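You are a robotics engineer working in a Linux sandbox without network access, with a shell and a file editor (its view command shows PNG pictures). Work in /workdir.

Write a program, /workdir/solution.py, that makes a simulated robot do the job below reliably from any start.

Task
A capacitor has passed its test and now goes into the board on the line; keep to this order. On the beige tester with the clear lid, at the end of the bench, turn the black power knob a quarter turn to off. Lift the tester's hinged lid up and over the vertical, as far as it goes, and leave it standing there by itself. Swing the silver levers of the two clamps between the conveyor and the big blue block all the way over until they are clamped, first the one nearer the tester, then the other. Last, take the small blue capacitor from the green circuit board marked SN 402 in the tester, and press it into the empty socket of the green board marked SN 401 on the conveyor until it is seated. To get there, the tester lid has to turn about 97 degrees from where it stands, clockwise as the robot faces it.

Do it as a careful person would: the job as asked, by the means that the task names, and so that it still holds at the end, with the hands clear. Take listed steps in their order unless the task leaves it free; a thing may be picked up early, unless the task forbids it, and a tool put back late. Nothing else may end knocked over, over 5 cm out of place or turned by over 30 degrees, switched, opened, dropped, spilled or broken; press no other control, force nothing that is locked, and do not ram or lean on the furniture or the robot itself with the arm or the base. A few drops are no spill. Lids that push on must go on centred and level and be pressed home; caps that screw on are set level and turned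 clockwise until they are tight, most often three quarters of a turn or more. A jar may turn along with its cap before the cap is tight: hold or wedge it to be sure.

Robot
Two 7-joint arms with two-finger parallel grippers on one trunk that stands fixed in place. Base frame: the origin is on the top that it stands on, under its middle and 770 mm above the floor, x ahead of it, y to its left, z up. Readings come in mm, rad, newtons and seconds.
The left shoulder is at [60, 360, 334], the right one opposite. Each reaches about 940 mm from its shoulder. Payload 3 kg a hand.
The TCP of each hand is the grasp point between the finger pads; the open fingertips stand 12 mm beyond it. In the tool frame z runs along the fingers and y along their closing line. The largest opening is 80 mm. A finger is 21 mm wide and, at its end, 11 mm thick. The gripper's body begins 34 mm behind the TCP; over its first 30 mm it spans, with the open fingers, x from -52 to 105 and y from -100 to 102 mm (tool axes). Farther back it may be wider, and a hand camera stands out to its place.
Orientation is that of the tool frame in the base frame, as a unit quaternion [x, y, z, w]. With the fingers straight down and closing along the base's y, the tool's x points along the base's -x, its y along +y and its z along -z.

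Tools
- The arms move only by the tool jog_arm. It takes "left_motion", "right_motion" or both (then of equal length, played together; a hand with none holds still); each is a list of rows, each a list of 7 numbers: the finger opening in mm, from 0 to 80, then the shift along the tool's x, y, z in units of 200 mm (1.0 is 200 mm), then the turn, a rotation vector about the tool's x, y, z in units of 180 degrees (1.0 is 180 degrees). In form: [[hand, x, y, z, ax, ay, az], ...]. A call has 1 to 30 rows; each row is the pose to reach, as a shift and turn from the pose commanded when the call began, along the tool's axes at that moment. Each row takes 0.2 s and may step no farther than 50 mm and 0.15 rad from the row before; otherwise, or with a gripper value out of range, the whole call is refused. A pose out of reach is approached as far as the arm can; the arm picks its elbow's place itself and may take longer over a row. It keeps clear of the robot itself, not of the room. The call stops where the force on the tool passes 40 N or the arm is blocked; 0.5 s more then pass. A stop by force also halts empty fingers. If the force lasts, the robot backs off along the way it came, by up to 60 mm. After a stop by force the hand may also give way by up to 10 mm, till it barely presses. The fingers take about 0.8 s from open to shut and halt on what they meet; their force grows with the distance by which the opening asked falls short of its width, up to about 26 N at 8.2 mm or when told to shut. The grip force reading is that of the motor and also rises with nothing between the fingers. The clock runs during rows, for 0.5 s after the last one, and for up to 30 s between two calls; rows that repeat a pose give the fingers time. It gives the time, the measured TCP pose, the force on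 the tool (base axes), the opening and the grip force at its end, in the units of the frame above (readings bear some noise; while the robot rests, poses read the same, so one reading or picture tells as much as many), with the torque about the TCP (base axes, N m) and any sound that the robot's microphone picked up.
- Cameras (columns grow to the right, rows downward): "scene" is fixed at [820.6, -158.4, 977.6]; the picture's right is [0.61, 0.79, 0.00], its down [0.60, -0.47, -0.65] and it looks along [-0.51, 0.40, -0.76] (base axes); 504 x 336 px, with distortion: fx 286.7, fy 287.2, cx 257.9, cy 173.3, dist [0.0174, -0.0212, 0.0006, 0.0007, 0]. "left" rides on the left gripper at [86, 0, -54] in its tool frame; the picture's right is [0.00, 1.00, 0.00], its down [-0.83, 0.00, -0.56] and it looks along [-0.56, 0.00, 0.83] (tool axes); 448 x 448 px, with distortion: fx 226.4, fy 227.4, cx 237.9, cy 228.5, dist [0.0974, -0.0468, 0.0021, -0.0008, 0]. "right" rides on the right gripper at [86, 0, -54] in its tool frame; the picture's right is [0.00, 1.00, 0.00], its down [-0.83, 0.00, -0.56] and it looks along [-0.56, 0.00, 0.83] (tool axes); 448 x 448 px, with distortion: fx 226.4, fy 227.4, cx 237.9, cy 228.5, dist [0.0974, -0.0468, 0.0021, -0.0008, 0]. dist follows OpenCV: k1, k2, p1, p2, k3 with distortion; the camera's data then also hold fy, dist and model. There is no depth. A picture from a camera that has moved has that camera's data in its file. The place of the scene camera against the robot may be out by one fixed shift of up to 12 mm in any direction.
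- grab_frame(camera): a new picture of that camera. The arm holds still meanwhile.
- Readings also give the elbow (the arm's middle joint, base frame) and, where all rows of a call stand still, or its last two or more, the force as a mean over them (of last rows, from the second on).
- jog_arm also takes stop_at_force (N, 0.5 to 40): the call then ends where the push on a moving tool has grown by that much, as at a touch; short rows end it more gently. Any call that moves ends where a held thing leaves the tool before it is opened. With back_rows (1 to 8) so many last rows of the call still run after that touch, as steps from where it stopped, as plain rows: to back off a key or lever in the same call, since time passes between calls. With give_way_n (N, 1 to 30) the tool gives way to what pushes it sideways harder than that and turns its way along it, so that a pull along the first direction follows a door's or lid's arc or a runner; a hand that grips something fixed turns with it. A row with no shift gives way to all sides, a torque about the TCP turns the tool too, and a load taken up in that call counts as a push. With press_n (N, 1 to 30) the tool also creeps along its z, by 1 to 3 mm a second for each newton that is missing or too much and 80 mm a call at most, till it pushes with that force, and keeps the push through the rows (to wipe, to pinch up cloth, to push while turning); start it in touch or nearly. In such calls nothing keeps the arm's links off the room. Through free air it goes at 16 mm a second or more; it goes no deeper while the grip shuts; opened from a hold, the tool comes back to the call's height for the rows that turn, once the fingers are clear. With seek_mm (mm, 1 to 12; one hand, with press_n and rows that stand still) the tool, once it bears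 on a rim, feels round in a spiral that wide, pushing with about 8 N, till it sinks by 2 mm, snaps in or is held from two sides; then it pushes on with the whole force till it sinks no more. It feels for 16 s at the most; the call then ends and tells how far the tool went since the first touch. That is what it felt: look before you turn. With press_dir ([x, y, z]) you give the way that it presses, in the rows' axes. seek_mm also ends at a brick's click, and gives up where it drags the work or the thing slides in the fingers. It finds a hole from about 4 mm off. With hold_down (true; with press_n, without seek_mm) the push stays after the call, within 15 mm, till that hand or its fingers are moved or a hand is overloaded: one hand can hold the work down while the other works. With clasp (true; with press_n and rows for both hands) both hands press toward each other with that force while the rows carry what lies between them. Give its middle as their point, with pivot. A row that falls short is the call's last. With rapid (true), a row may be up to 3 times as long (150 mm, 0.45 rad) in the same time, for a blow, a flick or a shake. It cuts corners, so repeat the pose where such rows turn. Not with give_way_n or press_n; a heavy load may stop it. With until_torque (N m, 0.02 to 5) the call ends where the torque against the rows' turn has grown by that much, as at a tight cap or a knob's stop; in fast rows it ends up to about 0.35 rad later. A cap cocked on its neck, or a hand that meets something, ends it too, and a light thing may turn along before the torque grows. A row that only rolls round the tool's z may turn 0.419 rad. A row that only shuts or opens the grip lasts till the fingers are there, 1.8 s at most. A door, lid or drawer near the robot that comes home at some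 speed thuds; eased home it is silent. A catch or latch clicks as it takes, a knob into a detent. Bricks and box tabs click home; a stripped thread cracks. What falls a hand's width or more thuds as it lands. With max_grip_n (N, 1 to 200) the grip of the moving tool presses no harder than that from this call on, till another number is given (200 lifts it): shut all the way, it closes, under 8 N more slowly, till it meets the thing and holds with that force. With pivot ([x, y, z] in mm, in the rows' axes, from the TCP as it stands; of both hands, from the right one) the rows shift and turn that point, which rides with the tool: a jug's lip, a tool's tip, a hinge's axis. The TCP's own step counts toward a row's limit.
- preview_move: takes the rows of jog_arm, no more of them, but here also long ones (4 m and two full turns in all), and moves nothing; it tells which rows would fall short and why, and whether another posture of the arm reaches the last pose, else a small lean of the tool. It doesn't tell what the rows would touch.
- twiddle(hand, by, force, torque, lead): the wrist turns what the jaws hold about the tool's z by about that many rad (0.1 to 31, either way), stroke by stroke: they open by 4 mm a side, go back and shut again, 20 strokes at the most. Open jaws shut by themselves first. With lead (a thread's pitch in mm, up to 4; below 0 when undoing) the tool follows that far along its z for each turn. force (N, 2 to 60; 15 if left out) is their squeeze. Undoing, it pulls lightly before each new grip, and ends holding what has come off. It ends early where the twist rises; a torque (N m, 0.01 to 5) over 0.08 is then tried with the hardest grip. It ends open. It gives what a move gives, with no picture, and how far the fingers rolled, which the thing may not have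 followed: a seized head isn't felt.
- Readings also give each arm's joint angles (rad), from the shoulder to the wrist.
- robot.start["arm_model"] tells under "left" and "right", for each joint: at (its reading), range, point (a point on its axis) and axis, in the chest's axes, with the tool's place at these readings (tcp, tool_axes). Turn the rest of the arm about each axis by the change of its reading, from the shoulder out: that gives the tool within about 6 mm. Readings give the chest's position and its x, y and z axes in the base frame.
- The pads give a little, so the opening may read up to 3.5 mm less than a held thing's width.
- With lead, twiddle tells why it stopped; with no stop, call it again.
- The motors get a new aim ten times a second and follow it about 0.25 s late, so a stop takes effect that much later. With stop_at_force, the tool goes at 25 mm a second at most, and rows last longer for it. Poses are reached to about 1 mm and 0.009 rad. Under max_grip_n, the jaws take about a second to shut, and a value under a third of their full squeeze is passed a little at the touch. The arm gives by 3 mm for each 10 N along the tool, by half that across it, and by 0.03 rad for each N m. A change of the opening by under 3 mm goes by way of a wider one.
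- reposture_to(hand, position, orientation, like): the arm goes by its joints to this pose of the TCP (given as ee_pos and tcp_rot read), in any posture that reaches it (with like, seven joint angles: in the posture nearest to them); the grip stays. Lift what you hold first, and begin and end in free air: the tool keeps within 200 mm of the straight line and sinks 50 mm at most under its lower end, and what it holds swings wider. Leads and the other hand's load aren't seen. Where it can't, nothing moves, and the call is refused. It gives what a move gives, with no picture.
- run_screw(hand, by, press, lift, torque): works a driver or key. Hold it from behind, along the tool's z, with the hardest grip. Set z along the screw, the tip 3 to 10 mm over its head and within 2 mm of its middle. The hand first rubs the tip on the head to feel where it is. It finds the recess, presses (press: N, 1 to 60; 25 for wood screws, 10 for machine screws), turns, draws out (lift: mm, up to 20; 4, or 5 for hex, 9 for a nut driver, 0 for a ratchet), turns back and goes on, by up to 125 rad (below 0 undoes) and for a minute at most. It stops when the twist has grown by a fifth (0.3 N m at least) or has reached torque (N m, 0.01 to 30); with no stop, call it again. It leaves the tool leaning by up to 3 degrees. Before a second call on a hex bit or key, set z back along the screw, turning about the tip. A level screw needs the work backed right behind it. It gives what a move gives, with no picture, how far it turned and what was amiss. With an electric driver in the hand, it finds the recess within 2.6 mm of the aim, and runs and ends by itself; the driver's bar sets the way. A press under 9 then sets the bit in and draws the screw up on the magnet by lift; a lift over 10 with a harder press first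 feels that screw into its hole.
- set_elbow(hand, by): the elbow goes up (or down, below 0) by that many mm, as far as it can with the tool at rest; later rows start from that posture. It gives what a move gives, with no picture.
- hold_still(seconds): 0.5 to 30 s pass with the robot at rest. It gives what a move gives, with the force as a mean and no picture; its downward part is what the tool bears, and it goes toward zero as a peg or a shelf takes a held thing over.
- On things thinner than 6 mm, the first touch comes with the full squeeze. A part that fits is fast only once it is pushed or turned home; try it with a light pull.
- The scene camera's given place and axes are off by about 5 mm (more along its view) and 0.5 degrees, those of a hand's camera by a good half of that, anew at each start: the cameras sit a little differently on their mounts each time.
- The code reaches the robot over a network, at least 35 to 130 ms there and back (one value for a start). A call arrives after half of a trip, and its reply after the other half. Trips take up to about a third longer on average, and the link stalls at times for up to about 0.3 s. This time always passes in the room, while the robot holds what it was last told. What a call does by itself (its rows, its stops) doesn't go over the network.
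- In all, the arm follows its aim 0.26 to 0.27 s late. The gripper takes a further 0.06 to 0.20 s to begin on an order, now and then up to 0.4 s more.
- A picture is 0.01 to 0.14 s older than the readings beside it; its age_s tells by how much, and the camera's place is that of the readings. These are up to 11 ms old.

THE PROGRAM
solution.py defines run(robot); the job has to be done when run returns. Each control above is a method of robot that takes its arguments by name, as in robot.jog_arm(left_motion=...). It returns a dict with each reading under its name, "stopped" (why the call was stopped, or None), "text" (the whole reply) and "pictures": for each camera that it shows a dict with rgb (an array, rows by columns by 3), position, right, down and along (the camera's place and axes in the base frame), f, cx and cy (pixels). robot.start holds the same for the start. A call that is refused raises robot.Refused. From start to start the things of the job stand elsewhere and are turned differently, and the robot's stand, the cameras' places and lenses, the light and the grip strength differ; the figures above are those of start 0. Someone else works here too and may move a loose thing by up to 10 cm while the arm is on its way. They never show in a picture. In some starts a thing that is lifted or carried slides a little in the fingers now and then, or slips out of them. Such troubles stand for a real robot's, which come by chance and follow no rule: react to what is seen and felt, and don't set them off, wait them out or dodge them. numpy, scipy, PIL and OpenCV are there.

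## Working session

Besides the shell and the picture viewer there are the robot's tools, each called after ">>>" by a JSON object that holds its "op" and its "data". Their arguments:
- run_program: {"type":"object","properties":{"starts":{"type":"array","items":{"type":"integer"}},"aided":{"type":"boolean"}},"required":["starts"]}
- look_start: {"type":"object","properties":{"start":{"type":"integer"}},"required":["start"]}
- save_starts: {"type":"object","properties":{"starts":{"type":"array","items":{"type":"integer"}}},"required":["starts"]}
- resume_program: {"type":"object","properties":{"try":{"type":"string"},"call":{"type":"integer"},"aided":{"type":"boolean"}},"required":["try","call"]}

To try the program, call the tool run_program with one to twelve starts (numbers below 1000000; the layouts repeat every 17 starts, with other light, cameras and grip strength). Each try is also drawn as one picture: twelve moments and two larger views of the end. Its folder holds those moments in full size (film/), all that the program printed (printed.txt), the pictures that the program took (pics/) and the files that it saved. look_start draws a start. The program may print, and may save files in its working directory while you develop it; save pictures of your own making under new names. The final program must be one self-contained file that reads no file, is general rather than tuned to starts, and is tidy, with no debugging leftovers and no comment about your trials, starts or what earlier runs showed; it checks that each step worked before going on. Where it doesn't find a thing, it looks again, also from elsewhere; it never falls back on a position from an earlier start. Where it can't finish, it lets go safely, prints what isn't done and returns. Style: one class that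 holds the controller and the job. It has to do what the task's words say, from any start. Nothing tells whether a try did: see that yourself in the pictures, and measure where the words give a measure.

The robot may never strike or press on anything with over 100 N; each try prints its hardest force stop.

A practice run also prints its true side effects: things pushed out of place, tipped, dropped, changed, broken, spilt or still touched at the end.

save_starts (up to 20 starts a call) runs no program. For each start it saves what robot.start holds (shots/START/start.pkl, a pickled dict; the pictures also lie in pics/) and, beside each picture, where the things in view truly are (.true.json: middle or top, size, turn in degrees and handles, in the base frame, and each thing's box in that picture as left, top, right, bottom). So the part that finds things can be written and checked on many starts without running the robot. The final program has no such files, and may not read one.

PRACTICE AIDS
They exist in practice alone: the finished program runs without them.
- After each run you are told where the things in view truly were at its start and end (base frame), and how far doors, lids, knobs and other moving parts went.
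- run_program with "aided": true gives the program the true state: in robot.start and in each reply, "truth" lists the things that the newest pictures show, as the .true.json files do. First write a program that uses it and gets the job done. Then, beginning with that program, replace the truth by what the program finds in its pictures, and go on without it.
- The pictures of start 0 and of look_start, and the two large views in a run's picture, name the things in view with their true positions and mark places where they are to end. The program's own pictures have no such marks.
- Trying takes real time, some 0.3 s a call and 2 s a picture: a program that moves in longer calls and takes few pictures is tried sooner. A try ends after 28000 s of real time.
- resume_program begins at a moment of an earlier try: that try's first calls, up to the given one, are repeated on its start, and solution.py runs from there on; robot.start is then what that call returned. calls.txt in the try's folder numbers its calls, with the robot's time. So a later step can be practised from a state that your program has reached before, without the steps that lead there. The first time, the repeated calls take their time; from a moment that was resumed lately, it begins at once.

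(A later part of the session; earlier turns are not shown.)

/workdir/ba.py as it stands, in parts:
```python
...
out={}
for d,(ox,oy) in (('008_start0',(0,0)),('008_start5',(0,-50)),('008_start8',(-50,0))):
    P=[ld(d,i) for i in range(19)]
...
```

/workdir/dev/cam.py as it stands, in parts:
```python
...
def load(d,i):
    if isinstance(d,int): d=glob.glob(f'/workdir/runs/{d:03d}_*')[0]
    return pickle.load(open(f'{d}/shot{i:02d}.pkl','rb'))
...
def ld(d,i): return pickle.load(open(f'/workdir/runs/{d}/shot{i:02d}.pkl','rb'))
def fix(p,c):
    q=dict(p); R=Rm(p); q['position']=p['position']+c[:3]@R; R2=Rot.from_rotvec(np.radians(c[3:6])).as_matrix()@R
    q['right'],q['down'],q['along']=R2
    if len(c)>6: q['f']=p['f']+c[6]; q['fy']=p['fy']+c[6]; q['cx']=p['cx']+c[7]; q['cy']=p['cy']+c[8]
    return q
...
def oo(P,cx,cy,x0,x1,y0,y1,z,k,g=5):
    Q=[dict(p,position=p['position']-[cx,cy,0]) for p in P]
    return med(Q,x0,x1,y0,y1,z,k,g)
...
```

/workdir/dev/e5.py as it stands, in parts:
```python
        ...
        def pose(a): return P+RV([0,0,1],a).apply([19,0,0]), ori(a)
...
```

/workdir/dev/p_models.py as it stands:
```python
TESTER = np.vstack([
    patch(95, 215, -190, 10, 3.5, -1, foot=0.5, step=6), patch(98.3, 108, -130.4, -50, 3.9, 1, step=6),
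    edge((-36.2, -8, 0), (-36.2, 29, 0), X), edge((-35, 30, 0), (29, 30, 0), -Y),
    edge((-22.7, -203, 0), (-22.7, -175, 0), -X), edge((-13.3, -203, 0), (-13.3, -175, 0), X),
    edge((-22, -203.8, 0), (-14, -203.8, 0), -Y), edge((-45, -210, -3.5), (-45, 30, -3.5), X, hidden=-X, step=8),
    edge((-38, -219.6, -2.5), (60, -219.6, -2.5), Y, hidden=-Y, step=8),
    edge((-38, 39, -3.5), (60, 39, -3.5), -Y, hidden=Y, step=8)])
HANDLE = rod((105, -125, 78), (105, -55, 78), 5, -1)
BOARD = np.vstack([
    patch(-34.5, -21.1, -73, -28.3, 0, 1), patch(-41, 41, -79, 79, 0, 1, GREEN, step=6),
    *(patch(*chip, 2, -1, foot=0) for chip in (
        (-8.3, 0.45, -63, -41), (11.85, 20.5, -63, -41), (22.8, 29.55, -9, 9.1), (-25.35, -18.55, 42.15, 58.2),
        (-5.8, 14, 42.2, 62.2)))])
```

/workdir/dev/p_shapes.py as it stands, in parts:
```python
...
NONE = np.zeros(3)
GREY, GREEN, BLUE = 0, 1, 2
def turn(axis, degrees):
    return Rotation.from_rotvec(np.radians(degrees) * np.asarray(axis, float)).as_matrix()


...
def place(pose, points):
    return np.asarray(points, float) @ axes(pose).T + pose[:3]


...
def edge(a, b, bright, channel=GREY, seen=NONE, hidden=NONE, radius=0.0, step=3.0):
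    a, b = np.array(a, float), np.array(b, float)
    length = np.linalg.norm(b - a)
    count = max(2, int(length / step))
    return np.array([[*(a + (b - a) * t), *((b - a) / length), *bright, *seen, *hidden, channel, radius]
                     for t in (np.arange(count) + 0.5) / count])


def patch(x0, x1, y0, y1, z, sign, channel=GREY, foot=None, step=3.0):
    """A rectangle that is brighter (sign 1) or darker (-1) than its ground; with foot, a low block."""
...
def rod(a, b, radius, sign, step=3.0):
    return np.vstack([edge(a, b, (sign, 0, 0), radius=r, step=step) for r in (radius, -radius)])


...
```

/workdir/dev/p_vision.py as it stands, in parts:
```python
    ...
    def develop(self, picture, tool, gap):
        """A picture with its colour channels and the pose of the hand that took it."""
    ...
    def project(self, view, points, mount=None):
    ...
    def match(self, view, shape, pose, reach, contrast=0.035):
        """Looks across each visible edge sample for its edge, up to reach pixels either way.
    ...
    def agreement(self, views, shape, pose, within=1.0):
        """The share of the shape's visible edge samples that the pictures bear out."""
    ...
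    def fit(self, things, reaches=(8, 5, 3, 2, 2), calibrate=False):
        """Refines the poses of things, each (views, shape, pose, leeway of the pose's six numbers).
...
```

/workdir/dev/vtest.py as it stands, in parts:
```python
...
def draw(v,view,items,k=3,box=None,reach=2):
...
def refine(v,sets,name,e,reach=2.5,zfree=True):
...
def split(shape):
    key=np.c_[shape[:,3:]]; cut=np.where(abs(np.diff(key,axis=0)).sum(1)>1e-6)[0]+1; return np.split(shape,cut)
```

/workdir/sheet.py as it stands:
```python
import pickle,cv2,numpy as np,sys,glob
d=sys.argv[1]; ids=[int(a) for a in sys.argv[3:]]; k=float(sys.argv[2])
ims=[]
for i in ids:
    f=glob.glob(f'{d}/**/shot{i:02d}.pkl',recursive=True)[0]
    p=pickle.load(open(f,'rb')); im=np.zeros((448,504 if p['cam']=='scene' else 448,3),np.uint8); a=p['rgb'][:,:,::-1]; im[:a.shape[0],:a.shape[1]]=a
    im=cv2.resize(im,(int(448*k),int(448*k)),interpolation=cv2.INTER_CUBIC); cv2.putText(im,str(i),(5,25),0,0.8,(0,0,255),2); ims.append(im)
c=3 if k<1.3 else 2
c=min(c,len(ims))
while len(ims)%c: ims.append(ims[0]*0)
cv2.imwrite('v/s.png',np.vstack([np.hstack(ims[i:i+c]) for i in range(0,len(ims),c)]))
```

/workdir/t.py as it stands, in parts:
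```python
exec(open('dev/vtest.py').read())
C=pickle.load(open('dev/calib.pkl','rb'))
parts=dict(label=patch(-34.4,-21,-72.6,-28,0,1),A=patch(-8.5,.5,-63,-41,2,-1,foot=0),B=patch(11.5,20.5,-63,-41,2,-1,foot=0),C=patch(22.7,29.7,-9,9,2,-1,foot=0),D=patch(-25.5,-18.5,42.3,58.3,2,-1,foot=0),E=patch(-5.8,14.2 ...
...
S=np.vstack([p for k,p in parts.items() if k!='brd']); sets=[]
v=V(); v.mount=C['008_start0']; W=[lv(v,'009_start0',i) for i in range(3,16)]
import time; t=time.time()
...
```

View /workdir/v/s.png

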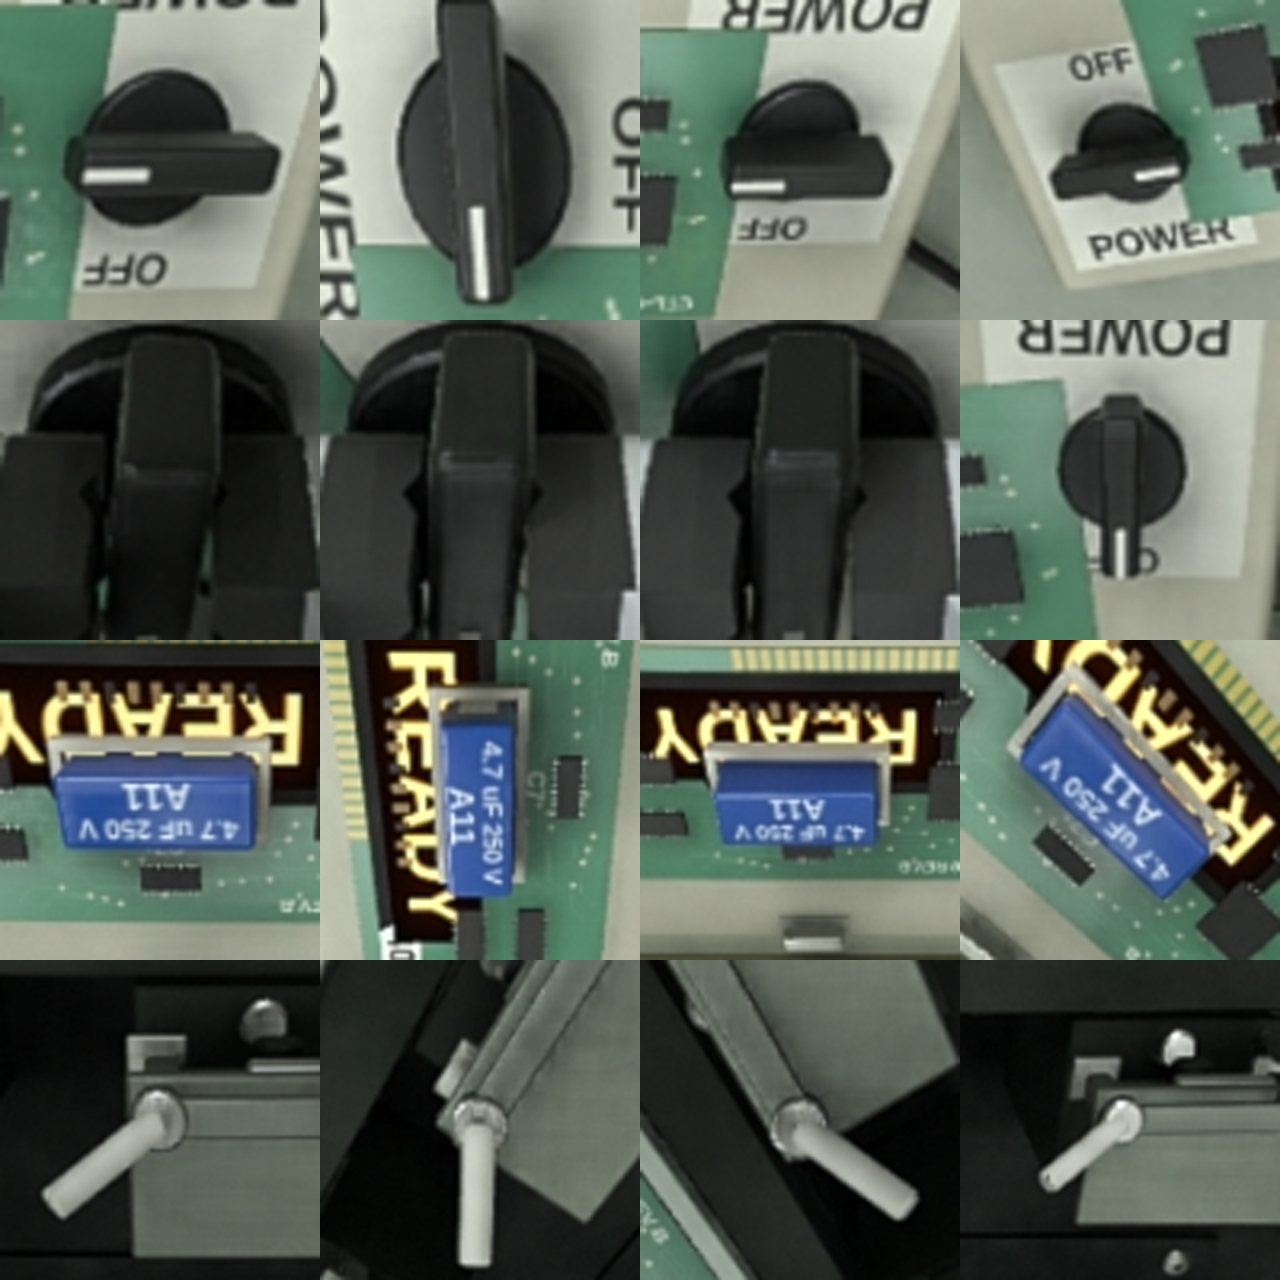

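```bash
cd /workdir; cat >> dev/p_shapes.py <<'E'

def disc(x, y, radius, z, sign, channel=GREY, foot=None):
    """A round thing that is brighter (sign 1) or darker (-1) than its ground; with foot, a low drum."""
    rows = []
    for angle in range(0, 360, 15):
        out, along = turn(Z, angle).T[:2]
        rim = np.array([x, y, 0]) + radius * out
        rows.append([*(rim + z * Z), *along, *(-sign * out), *NONE, *(NONE if foot is None else out), channel, 0])
        if foot is not None:
            rows.append([*(rim + foot * Z), *along, *(-sign * out), *out, *NONE, channel, 0])
    return np.array(rows)

E
cat > /tmp/r.py <<'E'
exec(open('/workdir/dev/vtest.py').read()); exec(open('/workdir/dev/p_models.py').read())
C=pickle.load(open('dev/calib.pkl','rb'))
from cam import fix
v=V(); sets=[]; caps=[]
def views(d,c,ids):
    W=[]
    for i in ids:
        p=fix(ld(d,i),c); W.append(v.develop(p,(p['left_p'],Rotation.from_quat(p['left_q']).as_matrix()),p['left_gap']))
    return W
for d,(cx,cy),bx in (('008_start0',(45,800),60),('008_start5',(45,750),42),('008_start8',(-5,800),-16)):
    v.mount=np.zeros(6)
    W=views(d,C[d],range(19))
    p,=v.fit([(W,TESTER,np.array([cx,cy,60,0,0,0.]),np.array([5,5,5,2,0,0]))]); print(p)
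    sets.append((W,p))
    b,=v.fit([(W,BOARD,np.array([bx,cy-90,61,0,0,0.]),np.array([5,5,5,2,2,2]))]); print(b, v.agreement(W,BOARD,b))
    caps.append((W,b))
for n,s in dict(pointer=patch(-1.2,1.2,-17,-5,20,1,step=1)).items():
    for e in split(s): refine(v,sets,n,e,2)
from scipy.optimize import minimize
for name,mk,x0 in (('hub',lambda x:disc(x[0],x[1],x[2],x[3],-1,foot=x[4]),[0,0,14.3,4,0]),('button',lambda x:disc(x[0],x[1],x[2],x[3],1,GREEN,foot=x[4]),[3,-185,9.5,8,3])):
    x=np.array(x0,float)
    for it in range(4):
        s=mk(x); M=[]
        for W,p in sets:
            for w in W:
                pts,n,px,f=v.match(w,s,p,2.5); idx=[np.argmin(abs(s[:,:3]-q).sum(1)) for q in pts[f]]; M.append((w,p,idx,n[f],px[f]))
        r=least_squares(lambda x:(lambda S:np.concatenate([((v.project(w,place(p,S[idx,:3]))-px)*n).sum(1) for w,p,idx,n,px in M if len(idx)]))(mk(x)),x,loss='cauchy',f_scale=.4); x=r.x
    print(name,x,np.median(abs(r.fun)),len(r.fun),[v.agreement(W,mk(x),p) for W,p in sets])
for n,s in dict(cap=patch(-9.3,9.3,-24.5,24.5,23,1,BLUE,foot=7)).items():
    for e in split(s): refine(v,caps,n+str(e[0,9:12].any()),e,3)
E
python3 /tmp/r.py
```

```text
[ 44.76 799.7   60.14  -0.04   0.     0.  ]
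[ 59.48 709.5   61.11  -0.02  -0.29  -0.45] 0.8068581477139508
[ 45.07 750.25  59.88  -0.01   0.     0.  ]
[ 41.97 660.07  60.88   0.     0.19  -0.32] 0.8749220212102308
[ -4.36 799.62  59.73  -0.08   0.     0.  ]
[-15.49 709.49  61.01  -0.03   0.41  -0.43] 0.8353096179183136
pointer mid [ -1.2 -11.   20. ] -> [ -1.27 -11.    22.06] n 514/520 mad 0.13
pointer mid [  1.2 -11.   20. ] -> [  1.05 -11.    21.92] n 521/520 mad 0.15
pointer mid [  0. -17.  20.] -> [  0.   -18.03  21.35] n 105/104 mad 0.12
pointer mid [ 0. -5. 20.] -> [ 0.   -6.01 22.35] n 105/104 mad 0.08
hub [-0.13 -0.12 14.78  4.9   1.47] 0.15046724989748245 1096 [np.float64(0.8112745098039216), np.float64(0.8004694835680751), np.float64(0.7924050632911392)]
button [   2.87 -185.25   10.2     7.99    6.52] 0.19447180742945097 1049 [np.float64(0.9544235924932976), np.float64(0.9337539432176656), np.float64(0.9527777777777777)]
capFalse mid [-9.3 -0.  23. ] -> [-9.33 -0.   22.11] n 556/555 mad 0.19
capTrue mid [-9.3 -0.   7. ] -> [-9.28 -0.    4.74] n 211/210 mad 0.30
capFalse mid [ 9.3 -0.  23. ] -> [ 9.12 -0.   22.82] n 271/270 mad 0.14
capTrue mid [ 9.3 -0.   7. ] -> [ 8.81 -0.    4.84] n 523/524 mad 0.49
capFalse mid [  0.  -24.5  23. ] -> [  0.   -24.64  22.65] n 191/190 mad 0.28
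capTrue mid [  0.  -24.5   7. ] -> [  0.   -24.72  12.14] n 71/70 mad 0.46
capFalse mid [ 0.  24.5 23. ] -> [ 0.   24.62 22.28] n 151/150 mad 0.20
capTrue mid [ 0.  24.5  7. ] -> [ 0.   24.    5.63] n 96/125 mad 0.59
```

```bash
cd /workdir; ls runs/003_start0 runs/005_start0 runs/006_start0 | grep -c shot; python3 sheet.py runs/003_start0 1 10 11 12 13 14 15; cp v/s.png v/s1.png; python3 sheet.py runs/005_start0 1 12 13 14 15 17 20;  python3 -c "
import cv2,numpy as np
a=cv2.imread('v/s1.png');b=cv2.imread('v/s.png');cv2.imwrite('v/s.png',np.vstack([a[448:],b]))"; cat dev/e2.py dev/e4.py dev/e5.py | cut -c1-220
```

```text
49
def run(robot):
    b = B(robot); h='left'
    k = np.array([45.,800,82])
    b.go(h, [45,800,250], ori(-90), 30); b.still(h); b.still(h); b.q(h)
    b.go(h, k+[0,0,40]); b.snap(h)
    b.go(h, k, step=10, stop_at_force=6); b.still(h); b.snap(h)
    b.go(h, gap=0, max_grip_n=15, hold=2); b.snap(h)
    for a in (-75,-60,-45,-30,-15,-5):
        b.go(h, R=ori(a), hold=2)
    b.path(h, [(k, ori(a)) for a in np.arange(-4,12,1.)], until_torque=0.3); b.snap(h); print(b.truth('tester power switch'))
    b.go(h, R=ori(0), gap=30, hold=3)
    b.go(h, k+[0,0,130]); b.snap(h); b.q(h)
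    H = np.array([150.,700,140]); P = np.array([287.,700,70]); H[2]=138
    b.go(h, H+[0,0,80], ori(90), 30); b.q(h); b.snap(h)
    b.go(h, H, step=10, stop_at_force=6); b.snap(h)
    b.go(h, gap=0, max_grip_n=200, hold=2)
    def pose(a): return P + RV([0,1,0],a).apply(H-P), RV([0,1,0],a*0.45)*ori(90)
    a0=0
    for a in (2,5,10,20,35,50,65,80,92):
        L=[pose(x) for x in np.linspace(a0,a,int((a-a0)/3)+2)[1:]]; b.path(h,L+[L[-1]]*2); a0=a
        if a in (50,92): b.snap(h); b.snap('scene'); print(b.truth('tester lid')); b.q(h)
    b.path(h,[pose(x) for x in np.arange(93,108,1.)], stop_at_force=6); b.snap(h); print(b.truth('tester lid'))
    b.go(h, gap=26, hold=3); b.snap(h)
    b.go(h, b.pos(h)-b.rot(h).apply([0,0,60]), step=15); b.snap(h)
    b.go(h, [300,650,380], ori(90)); b.snap(h)
    b.go(h, [100,700,330], ori(0), 80); b.snap(h); b.snap('scene'); b.q(h)
def run(robot):
    b = B(robot); h='left'
    def brd(): return [(t['centre'],t['yaw'],t['tilt']) for t in b.last['truth'] if t['name'] in('circuit board','blue capacitor') and t['centre'][1]>400]
    k = np.array(b.truth('tester power switch')['pivot']); k[2]=81
    b.go(h, k+[0,0,150], ori(-90), 30)
    b.go(h, k+[0,0,30]); b.go(h, k, step=10, stop_at_force=6)
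    b.go(h, gap=0, hold=2)
    for a in (-80,-65,-50,-35,-20,-10,-5,0,5,10,15):
        b.go(h, R=ori(a), hold=2); b.snap(h); print(a,b.truth('tester power switch')['now'],brd())
    b.go(h, R=ori(0), gap=30, hold=3)
    b.go(h, k+[0,0,130]); b.snap(h)
    H = np.array(b.truth('tester lid')['handles'][0])-[0,10,0]; P = np.array(b.truth('tester lid')['pivot'])-[0,10,0]
    b.go(h, H+[0,0,80], ori(90), 30)
    b.go(h, H, step=10, stop_at_force=6)
    b.go(h, gap=0, max_grip_n=200, hold=2)
    def pose(a): return P + RV([0,1,0],a).apply(H-P), RV([0,1,0],a*0.45)*ori(90)
    b.path(h,[pose(x) for x in np.arange(2,93,3.)])
    b.path(h,[pose(x) for x in np.arange(93,108,1.)], stop_at_force=6)
    b.go(h, gap=26, hold=3)
    b.go(h, b.pos(h)-b.rot(h).apply([0,0,60]), step=15)
    b.go(h, [300,650,380], ori(90))
    b.go(h, [100,700,330], ori(0), 80); b.snap(h)
    c=b.truth('blue capacitor'); C=np.array(c['centre']); C[2]=83; yaw=c['yaw']
    b.go(h,C+[0,0,80],ori(yaw),40); b.snap(h)
    b.go(h,C,step=10,stop_at_force=6); b.snap(h)
    b.go(h,gap=0,hold=2); b.snap(h)
    for z in (2,4,7,10,15,30):
        b.go(h,C+[0,0,z],step=2,hold=3); b.snap(h); print(brd())
def run(robot):
    b = B(robot); h='right'; b.gap['left']=0
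    def cap(): return [(t['name'],t['centre'],t.get('yaw'),t.get('tilt'),t.get('now')) for t in b.last['truth'] if 'capac' in t['name'] or 'contact' in t['name']]
    b.go(h,[600,70,330],ori(0),20)
    for name,P in (('left swing clamp',np.array([667.,126,216])),('right swing clamp',np.array([667.,-1,214.5]))):
        def pose(a): return P+RV([0,0,1],a).apply([19,0,0]), ori(a)
        p,R=pose(-56)
        b.go(h,p+[0,0,50],R,20); b.snap(h)
        b.go(h,p,step=10,stop_at_force=6); b.snap(h)
        b.go(h,gap=0,hold=2); b.snap(h)
        b.path(h,[pose(x) for x in np.arange(-53,-3,3)])
        b.path(h,[pose(x) for x in np.arange(-4,14,1)],until_torque=0.35)
        b.go(h,gap=20,hold=2)
        b.go(h,b.pos(h)+[0,0,60]); b.snap(h); print(b.truth(name)['now'])
    b.go(h,[600,70,330],ori(0),80); b.snap(h)
    b.go(h,[450,-300,400],ori(0),80)
    h='left'
    b.go(h,[75,710,320],ori(-90)); b.snap(h)
    b.path(h,[(np.array([60+r*np.cos(a),360+r*np.sin(a),320]),ori(-90)) for r,a in zip(np.linspace(350,588,24),np.radians(np.linspace(87,-29,24)))]); b.q(h)
    b.go(h,[574,72,260]); b.snap(h); b.snap('right'); print(cap())
    b.go(h,[574,72,195]); b.snap(h); print(cap())
    c=np.array(b.truth('blue capacitor')['centre']); d=np.array([574,74,0])-c; d[2]=0
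    b.go(h,b.cmd[h][0]+d); b.snap(h); print(cap())
    p=b.cmd[h][0].copy()
    for z in (188,186,184,183,182,181,180,179,178,177,176,175,174,173,172):
        p[2]=z; r=b.go(h,p.copy(),step=3,hold=3); b.snap(h); print(cap())
        if r['stopped'] or b.F(h)[2]>28: break
    b.go(h,gap=40,hold=3); b.go(h,p+[0,0,60]); b.snap(h); print(cap())
```

View /workdir/v/s.png

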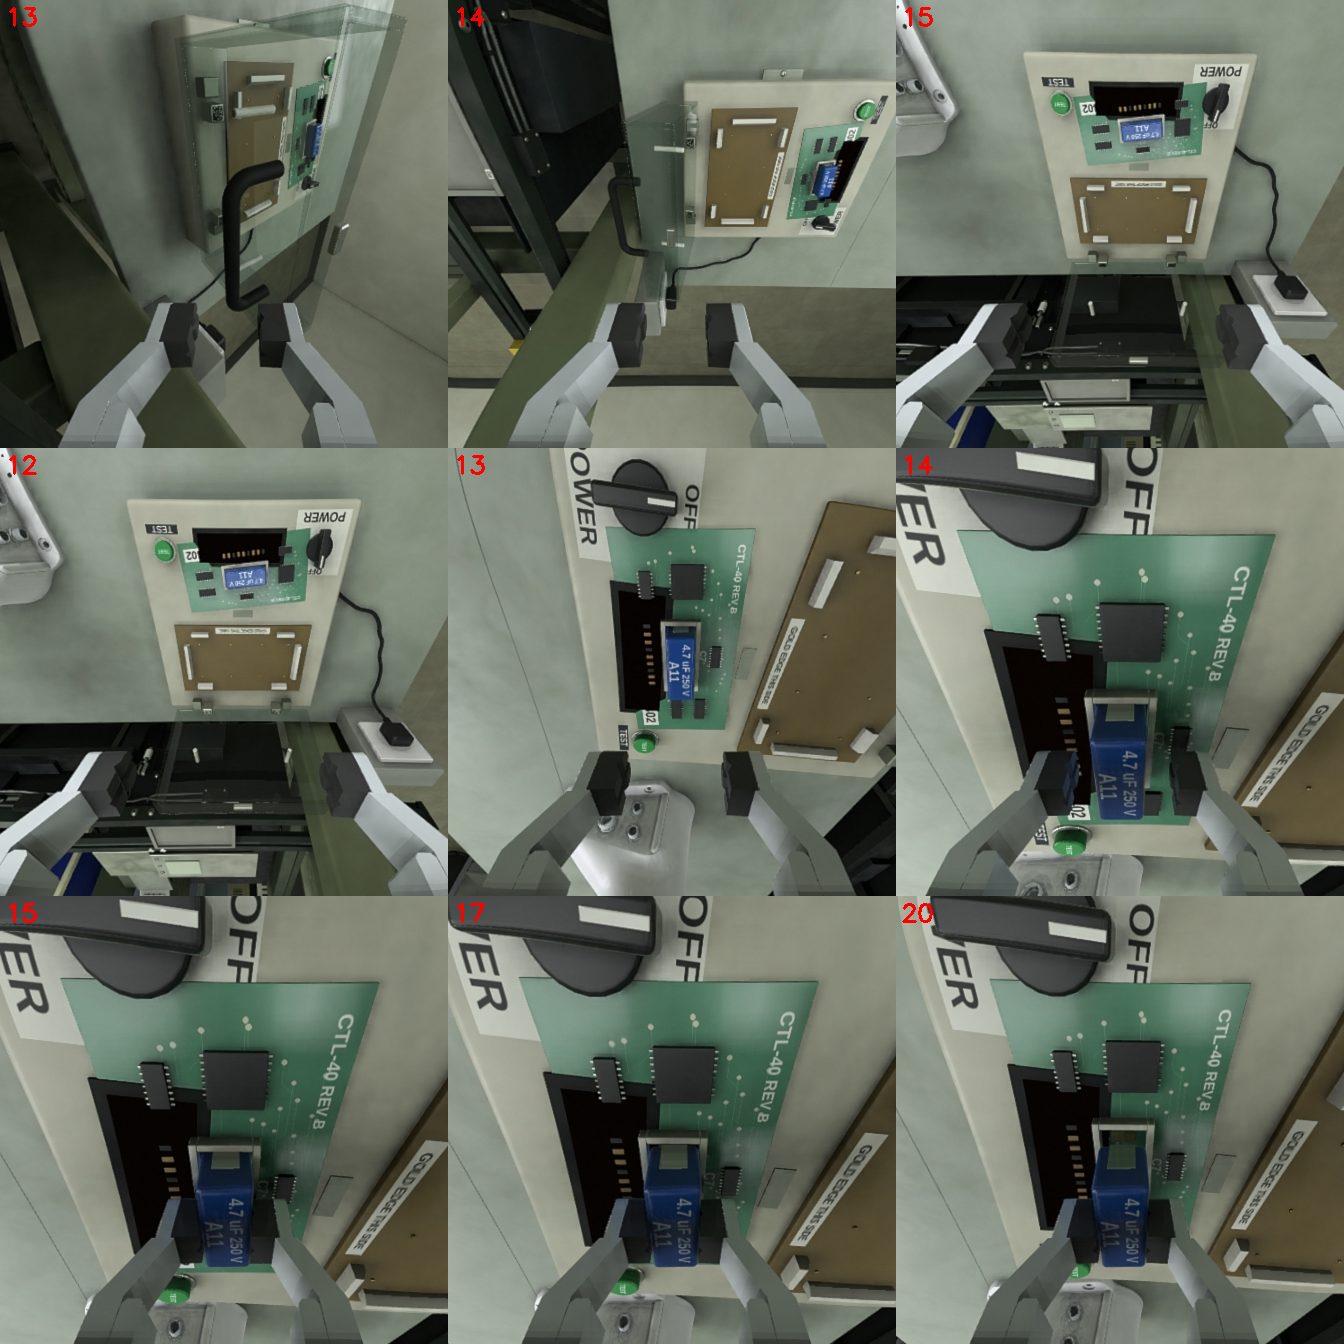

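```bash
cd /workdir; cat > /tmp/r.py <<'E'
exec(open('/workdir/dev/vtest.py').read()); exec(open('/workdir/dev/p_models.py').read())
C=pickle.load(open('dev/calib.pkl','rb'))
from cam import fix,oo
v=V()
def views(d,c,ids):
    W=[]
    for i in ids:
        p=fix(ld(d,i),c); W.append(v.develop(p,(p['left_p'],Rotation.from_quat(p['left_q']).as_matrix()),p['left_gap']))
    return W
D={s:views(f'009_start{s}',C[f'008_start{s}'],range(3,28)) for s in (0,8)}
ims=[]
for name,y,z in (('left',126,197),('right',-1,195)):
    sets=[(D[0],np.array([667,y,z,0,0,0.])),(D[8],np.array([617,y,z,0,0,0.]))]
    ims.append(oo(D[0],667,y,-40,60,-40,80,z,5,10))
    for n,s in dict(plate=patch(-7.5,32.5,-6.5,58 if y>0 else 61,0,1),rod=rod((5.8,-8.2,8.4),(14,-19.8,14.6),3,1,step=1.5)).items():
        for e in split(s): refine(v,sets,name+n,e,3)
cv2.imwrite('v/s.png',np.hstack(ims))
E
python3 /tmp/r.py
```

```text
leftplate mid [-7.5  25.75  0.  ] -> [-6.61 25.75 -0.82] n 625/692 mad 0.45
leftplate mid [32.5  25.75  0.  ] -> [32.25 25.75  0.55] n 579/586 mad 0.35
leftplate mid [12.5 -6.5  0. ] -> [12.5  -6.77 -0.52] n 373/475 mad 0.32
leftplate mid [12.5 58.   0. ] -> [12.5  57.37  0.53] n 301/300 mad 0.33
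leftrod mid [  9.9 -14.   11.5] -> [  8.69 -14.86  13.82] n 400/400 mad 0.24
leftrod mid [  9.9 -14.   11.5] -> [  9.13 -14.55  13.92] n 398/397 mad 0.26
rightplate mid [-7.5  27.25  0.  ] -> [-6.9  27.25  0.39] n 896/1037 mad 0.45
rightplate mid [32.5  27.25  0.  ] -> [32.38 27.25  1.39] n 931/933 mad 0.31
rightplate mid [12.5 -6.5  0. ] -> [12.5  -7.11  0.9 ] n 434/508 mad 0.37
rightplate mid [12.5 61.   0. ] -> [12.5  60.03  0.5 ] n 568/567 mad 0.23
rightrod mid [  9.9 -14.   11.5] -> [  8.52 -14.97  15.38] n 382/381 mad 0.41
rightrod mid [  9.9 -14.   11.5] -> [  8.81 -14.77  14.97] n 382/381 mad 0.39
```

View /workdir/v/s.png

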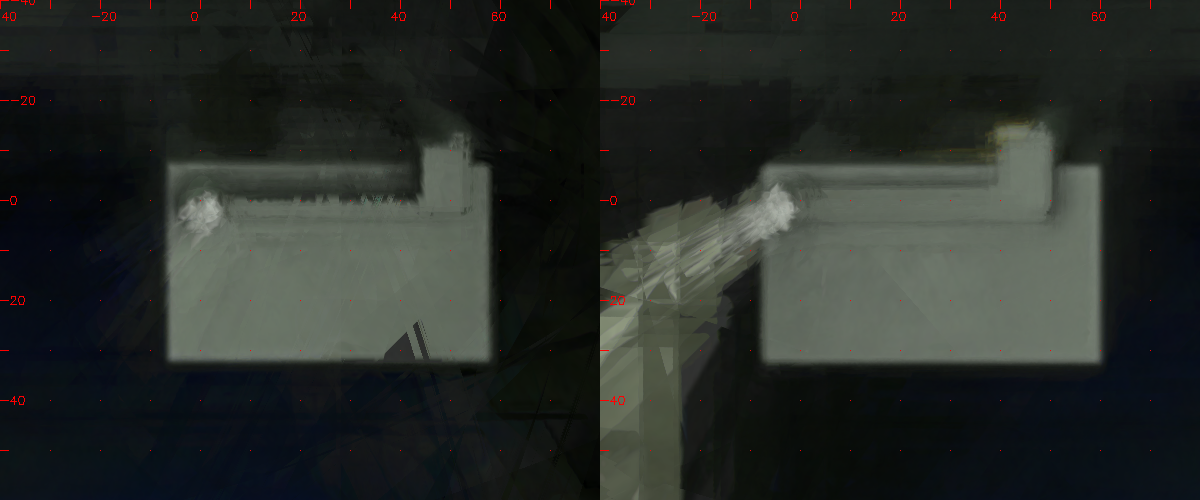

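```bash
cd /workdir; cat > /tmp/r.py <<'E'
exec(open('/workdir/dev/vtest.py').read()); exec(open('/workdir/dev/p_models.py').read())
C=pickle.load(open('dev/calib.pkl','rb'))
from cam import fix,oo,tri,proj
v=V()
def views(d,c,ids):
    W=[]
    for i in ids:
        p=fix(ld(d,i),c); W.append(v.develop(p,(p['left_p'],Rotation.from_quat(p['left_q']).as_matrix()),p['left_gap']))
    return W
D={s:views(f'009_start{s}',C[f'008_start{s}'],range(3,28)) for s in (0,8)}
ims=[]
PL=np.vstack([edge((-6.8,8,-.5),(-6.8,36,-.5),X),edge((32.3,-5,0),(32.3,56,0),-X),edge((16,-6.9,0),(31,-6.9,0),Y)])
for name,y,z,L in (('left',126,197.5,57.4),('right',-1,196,60)):
  for s,x in ((0,667),(8,617)):
    pl=np.vstack([PL,edge((-5,L,0),(31,L,0),-Y)])
    p,=v.fit([(D[s],pl,np.array([x,y,z,0,0,0.]),np.array([5,5,5,3,0,0]))],reaches=(3,2,2))
    R=rod((10,0,0),(26,0,0),3,1,step=1.5)
    q,=v.fit([(D[s],R,np.array([*p[:3]+[0,0,6],-58,-25,0.]),np.array([0.01,0.01,10,20,20,0]))],reaches=(5,3,2,2))
    q2,=v.fit([(D[s],R,q,np.array([3,3,10,20,20,0]))],reaches=(2,2))
    print(name,s,p,'rod',q,v.agreement(D[s],R,q),q2,v.agreement(D[s],R,q2))
    print([round(v.agreement(D[s],rod((a,0,0),(a+2,0,0),3,1,step=1),q2),2) for a in range(2,36,2)])
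    print([round(v.agreement(D[s],rod((10,0,0),(26,0,0),a,1,step=1),q2,.5),2) for a in (2.4,2.6,2.8,3,3.2,3.4)])
    if s==0: ims+=[draw(v,D[s][i],[(pl,p),(R,q2)],k=3,box=130) for i in ((19,20,21) if y>0 else (22,23,24))]
cv2.imwrite('v/s.png',np.vstack([np.hstack(ims[:3]),np.hstack(ims[3:])]))
E
python3 /tmp/r.py
```

```text
left 0 [666.71 126.35 197.35   0.03   0.     0.  ] rod [666.71 126.35 202.03 -60.07 -28.06   0.  ] 0.9323308270676691 [666.19 126.11 202.74 -58.19 -26.14   0.  ] 0.9448621553884712
[np.float64(0.55), np.float64(0.85), np.float64(0.94), np.float64(0.92), np.float64(0.91), np.float64(0.94), np.float64(0.95), np.float64(0.95), np.float64(0.94), np.float64(0.95), np.float64(0.95), np.float64(0.97), np.float64(0.99), np.float64(0.72), np.float64(0.1), np.float64(0.01), np.float64(0.05)]
[np.float64(0.03), np.float64(0.11), np.float64(0.4), np.float64(0.7), np.float64(0.85), np.float64(0.76)]
left 8 [617.65 126.04 196.85  -0.01   0.     0.  ] rod [617.65 126.03 201.51 -59.84 -27.77   0.  ] 0.9575 [617.17 125.8  202.15 -58.06 -26.05   0.  ] 0.965
[np.float64(0.49), np.float64(0.82), np.float64(0.96), np.float64(0.98), np.float64(0.95), np.float64(0.94), np.float64(0.95), np.float64(0.98), np.float64(0.98), np.float64(0.98), np.float64(0.98), np.float64(0.98), np.float64(0.98), np.float64(0.72), np.float64(0.09), np.float64(0.05), np.float64(0.04)]
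[np.float64(0.02), np.float64(0.09), np.float64(0.37), np.float64(0.77), np.float64(0.94), np.float64(0.88)]
right 0 [666.62  -0.74 196.34  -0.14   0.     0.  ] rod [665.75  -0.74 201.54 -57.83 -26.7    0.  ] 0.9715762273901809 [665.71  -0.72 201.52 -57.75 -26.72   0.  ] 0.9741602067183462
[np.float64(0.23), np.float64(0.73), np.float64(1.0), np.float64(1.0), np.float64(1.0), np.float64(1.0), np.float64(1.0), np.float64(0.96), np.float64(0.95), np.float64(0.97), np.float64(0.96), np.float64(0.91), np.float64(0.89), np.float64(0.78), np.float64(0.25), np.float64(0.02), np.float64(0.04)]
[np.float64(0.09), np.float64(0.29), np.float64(0.52), np.float64(0.79), np.float64(0.87), np.float64(0.75)]
right 8 [617.56  -1.1  195.82  -0.12   0.     0.  ] rod [617.56  -1.1  201.33 -60.38 -27.17   0.  ] 0.9645569620253165 [616.94  -1.47 201.38 -57.85 -27.08   0.  ] 0.9670886075949368
[np.float64(0.43), np.float64(0.94), np.float64(0.97), np.float64(0.98), np.float64(0.98), np.float64(0.98), np.float64(0.98), np.float64(0.98), np.float64(0.98), np.float64(0.97), np.float64(0.96), np.float64(0.93), np.float64(0.88), np.float64(0.58), np.float64(0.03), np.float64(0.04), np.float64(0.02)]
[np.float64(0.09), np.float64(0.28), np.float64(0.53), np.float64(0.82), np.float64(0.89), np.float64(0.73)]
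```

View /workdir/v/s.png

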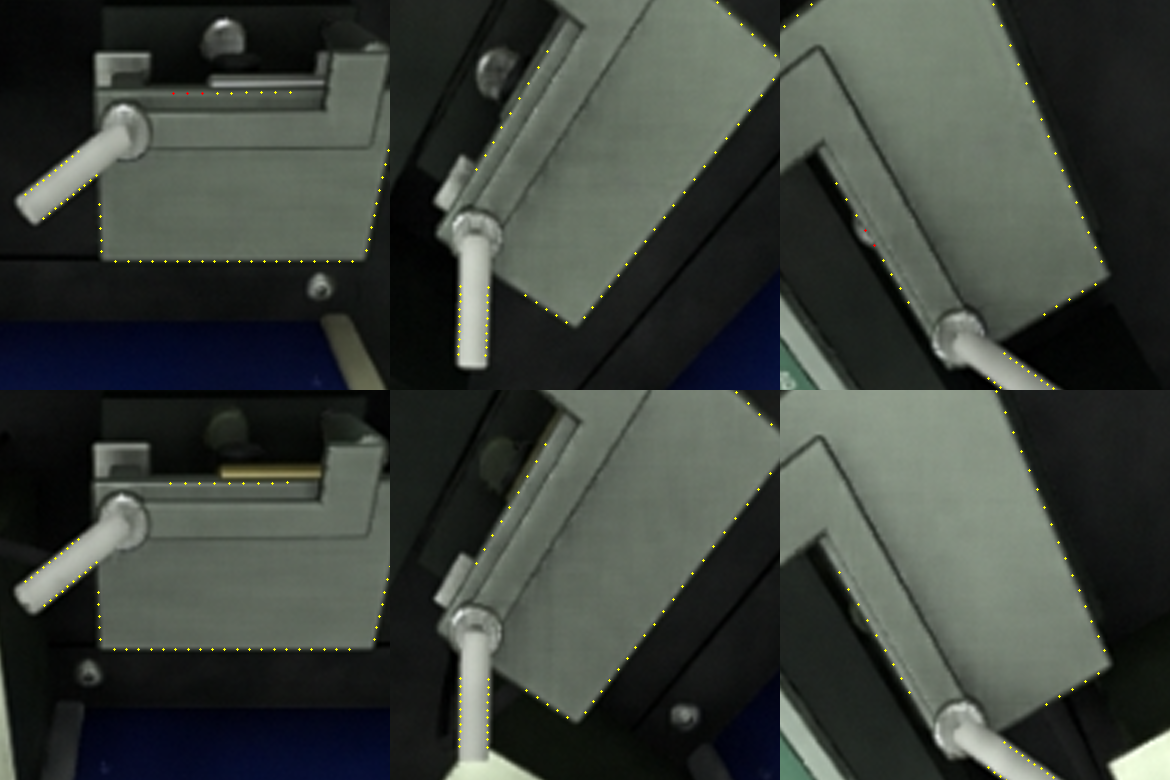

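```bash
cd /workdir; cat > dev/p_shapes.py <<'E'
"""Switch the tester off, open its lid, close both clamps and move the capacitor to the line's board.

The left arm does the job; the right one makes room. Things are found by laying edge models of them
over the hand camera's pictures. Lengths are in mm, angles in degrees, forces in N. A pose is
[x, y, z, yaw, pitch, roll] in the base frame; a hand with all angles 0 points down and closes along y.
"""
import cv2
import numpy as np
from scipy.optimize import least_squares
from scipy.spatial.transform import Rotation

X, Y, Z = np.eye(3)
NONE = np.zeros(3)
GREY, GREEN, BLUE = 0, 1, 2


def turn(axis, degrees):
    return Rotation.from_rotvec(np.radians(degrees) * np.asarray(axis, float)).as_matrix()


def axes(pose):
    return Rotation.from_euler("ZYX", pose[3:], degrees=True).as_matrix()


def tool_axes(pose):
    return axes(pose) @ turn(Y, 180)


def pose_of(position, rotation):
    return np.r_[position, Rotation.from_matrix(rotation).as_euler("ZYX", degrees=True)]


def place(pose, points):
    return np.asarray(points, float) @ axes(pose).T + pose[:3]


def chain(pose, local):
    """The pose of something that has the pose local in the frame of pose."""
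    return pose_of(place(pose, local[:3]), axes(pose) @ axes(local))


def inverse(pose):
    return pose_of(-pose[:3] @ axes(pose), axes(pose).T)


def raised(pose, height):
    return pose + np.r_[height * Z, NONE]


def wrap(degrees, period=360.0):
    return (degrees + period / 2) % period - period / 2


# A shape has one row for each sample on an edge: its point, the edge's direction, the side on which
# the channel is higher, a face that must be turned to the camera, one that must be turned away,
# the channel, and the signed radius where the edge is the outline of something round.

def edge(a, b, bright, channel=GREY, seen=NONE, hidden=NONE, radius=0.0, step=3.0):
    a, b = np.array(a, float), np.array(b, float)
    length = np.linalg.norm(b - a)
    count = max(2, int(length / step))
    return np.array([[*(a + (b - a) * t), *((b - a) / length), *bright, *seen, *hidden, channel, radius]
                     for t in (np.arange(count) + 0.5) / count])


def patch(x0, x1, y0, y1, z, sign, channel=GREY, foot=None, step=3.0):
    """A rectangle that is brighter (sign 1) or darker (-1) than its ground; with foot, a low block."""
    rows = []
    for a, b, out in (((x0, y0 + 1), (x0, y1 - 1), -X), ((x1, y0 + 1), (x1, y1 - 1), X),
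                      ((x0 + 1, y0), (x1 - 1, y0), -Y), ((x0 + 1, y1), (x1 - 1, y1), Y)):
        rows.append(edge((*a, z), (*b, z), -sign * out, channel, hidden=NONE if foot is None else out, step=step))
        if foot is not None:
            rows.append(edge((*a, foot), (*b, foot), -sign * out, channel, seen=out, step=step))
    return np.vstack(rows)


def disc(x, y, radius, z, foot, sign, channel=GREY):
    """A low drum that is brighter (sign 1) or darker (-1) than its ground."""
    rows = []
    for angle in range(0, 360, 20):
        out, along = turn(Z, angle).T[:2]
        rim = np.array([x, y, 0]) + radius * out
        rows.append([*(rim + z * Z), *along, *(-sign * out), *NONE, *out, channel, 0])
        rows.append([*(rim + foot * Z), *along, *(-sign * out), *out, *NONE, channel, 0])
    return np.array(rows)


def rod(a, b, radius, sign, step=3.0):
    return np.vstack([edge(a, b, (sign, 0, 0), radius=r, step=step) for r in (radius, -radius)])


def rounded_box(size, radius, channel):
    """The outline, from any side, of a box about the origin that is high in this channel."""
    half, faces = np.array(size) / 2 - radius, [X, Y, Z, -X, -Y, -Z]
    rows = []
    for seen in faces:
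        for hidden in faces:
            if seen @ hidden == 0:
                middle, reach = (seen + hidden) * half, np.cross(seen, hidden) * (half - 0.5)
                rows.append(edge(middle - reach, middle + reach, X, channel, seen, hidden, radius, step=1.5))
    return np.vstack(rows)


def turned(shape, rotation):
    return np.c_[(shape[:, :15].reshape(-1, 3) @ rotation.T).reshape(-1, 15), shape[:, 15:]]

E
cat > dev/p_models.py <<'E'

# The tester, about the foot of its knob; x runs toward the hinge.
TESTER_HEIGHT = 60.0
TESTER = np.vstack([
    patch(95, 215, -190, 10, 3.5, -1, foot=0.5, step=6), patch(98.3, 108, -130.4, -50, 3.9, 1, step=6),
    disc(0, 0, 14.8, 4.9, 1.5, -1), disc(2.9, -185.2, 10.2, 8, 6.5, 1, GREEN),
    edge((-36.2, -8, 0), (-36.2, 29, 0), X), edge((-35, 30, 0), (29, 30, 0), -Y),
    edge((-22.7, -203, 0), (-22.7, -175, 0), -X), edge((-13.3, -203, 0), (-13.3, -175, 0), X),
    edge((-22, -203.8, 0), (-14, -203.8, 0), -Y), edge((-45, -210, -3.5), (-45, 30, -3.5), X, hidden=-X, step=8),
    edge((-38, -219.6, -2.5), (60, -219.6, -2.5), Y, hidden=-Y, step=8),
    edge((-38, 39, -3.5), (60, 39, -3.5), -Y, hidden=Y, step=8)])
PANEL = np.array([30.0, -90, 0])
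POINTER = patch(6, 18, -1.15, 1.15, 22, 1, step=1)     # as it lies at OFF
KNOB_GRIP = np.array([0.0, 0, 21])

# The lid's handle, about the hinge, with the lid shut.
HINGE = np.array([242.0, -90, 10])
HANDLE = rod((-137, -35, 68), (-137, 35, 68), 5, -1)
HANDLE_GRIP = np.array([-137.0, -10, 68])
LID_OPEN = 100.0

# A clamp, about the foot of its lever; the lever as it lies when clamped.
CLAMP_OVER_BOARD = 40.0
CLAMP = np.vstack([edge((-6.6, 8, -0.5), (-6.6, 36, -0.5), X), edge((32.5, -5, 0), (32.5, 56, 0), -X),
                   edge((14, -6.7, 0), (31, -6.7, 0), Y, step=1.5)])
CLAMP_END = edge((-5, 58.9, 0), (31, 58.9, 0), -Y)
LEVER = rod((8, 0, 9.3), (24, 0, 17.3), 3.2, 1, step=1.5)
LEVER_GRIP = np.array([19.0, 0, 19])

# A circuit board, about the middle of its socket's floor.
BOARD_SIZE = np.array([82.0, 158.0])
BOARD = np.vstack([
    patch(-34.5, -21.1, -73, -28.3, 0, 1), patch(-41, 41, -79, 79, 0, 1, GREEN, step=6),
    *(patch(*chip, 2, -1, foot=0) for chip in (
        (-8.3, 0.45, -63, -41), (11.85, 20.5, -63, -41), (22.8, 29.55, -9, 9.1), (-25.35, -18.55, 42.15, 58.2),
        (-5.8, 14, 42.2, 62.2)))])
SOCKET_DEPTH = 5.0

# The capacitor, about its middle.
CAPACITOR_SIZE = np.array([19.0, 50.0, 22.0])
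CAPACITOR = rounded_box(CAPACITOR_SIZE, 1.5, BLUE)
SEATED = np.array([0.0, 0, 12, 0, 0, 0])

# The robot.
SHOULDERS = {"left": np.array([60.0, 360, 0]), "right": np.array([60.0, -360, 0])}
CAMERA = np.array([86.0, 0, -54])
MOUNT_LEEWAY = np.array([4, 4, 4, 0.3, 0.3, 0.3])
FINGER_WIDTH = 21.0
FINGERTIP = 12.0
CRUISE_HEIGHT = 330.0
CRUISE_RADIUS = 350.0

E
cat > /tmp/r.py <<'E'
exec(open('/workdir/dev/p_shapes.py').read()); exec(open('/workdir/dev/p_models.py').read())
# sign of the rounded outline
s=CAPACITOR; eye=np.array([-86,5,60.])
sight=eye-s[:,:3]; sight/=np.linalg.norm(sight,axis=1,keepdims=True)
use=((s[:,9:12]*sight).sum(1)>=0)&((s[:,12:15]*sight).sum(1)<=0)
ac=np.cross(s[:,3:6],sight)*s[:,16:]; ac/=np.linalg.norm(ac,axis=1,keepdims=True)
print(len(s),use.sum(),(ac*(s[:,9:12]+s[:,12:15])).sum(1)[use].round(2))
E
python3 /tmp/r.py
```

```text
416 104 [1.35 1.35 1.35 1.35 1.35 1.35 1.35 1.35 1.35 1.35 1.35 1.35 1.35 1.35
 1.35 1.35 1.35 1.35 1.35 1.35 1.35 1.35 1.35 1.35 1.35 1.35 1.35 1.35
 1.35 1.35 1.28 1.28 1.28 1.28 1.28 1.28 1.28 1.28 1.28 1.28 1.36 1.36
 1.36 1.36 1.36 1.36 1.36 1.36 1.36 1.36 1.2  1.2  1.2  1.2  1.2  1.2
 1.2  1.2  1.2  1.2  1.2  1.2  1.28 1.28 1.28 1.28 1.28 1.28 1.28 1.28
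 1.28 1.28 1.28 1.28 1.41 1.41 1.41 1.41 1.41 1.41 1.41 1.41 1.41 1.41
 1.41 1.41 1.41 1.41 1.41 1.41 1.41 1.41 1.41 1.41 1.41 1.41 1.41 1.41
 1.41 1.41 1.41 1.41 1.41 1.41]
```

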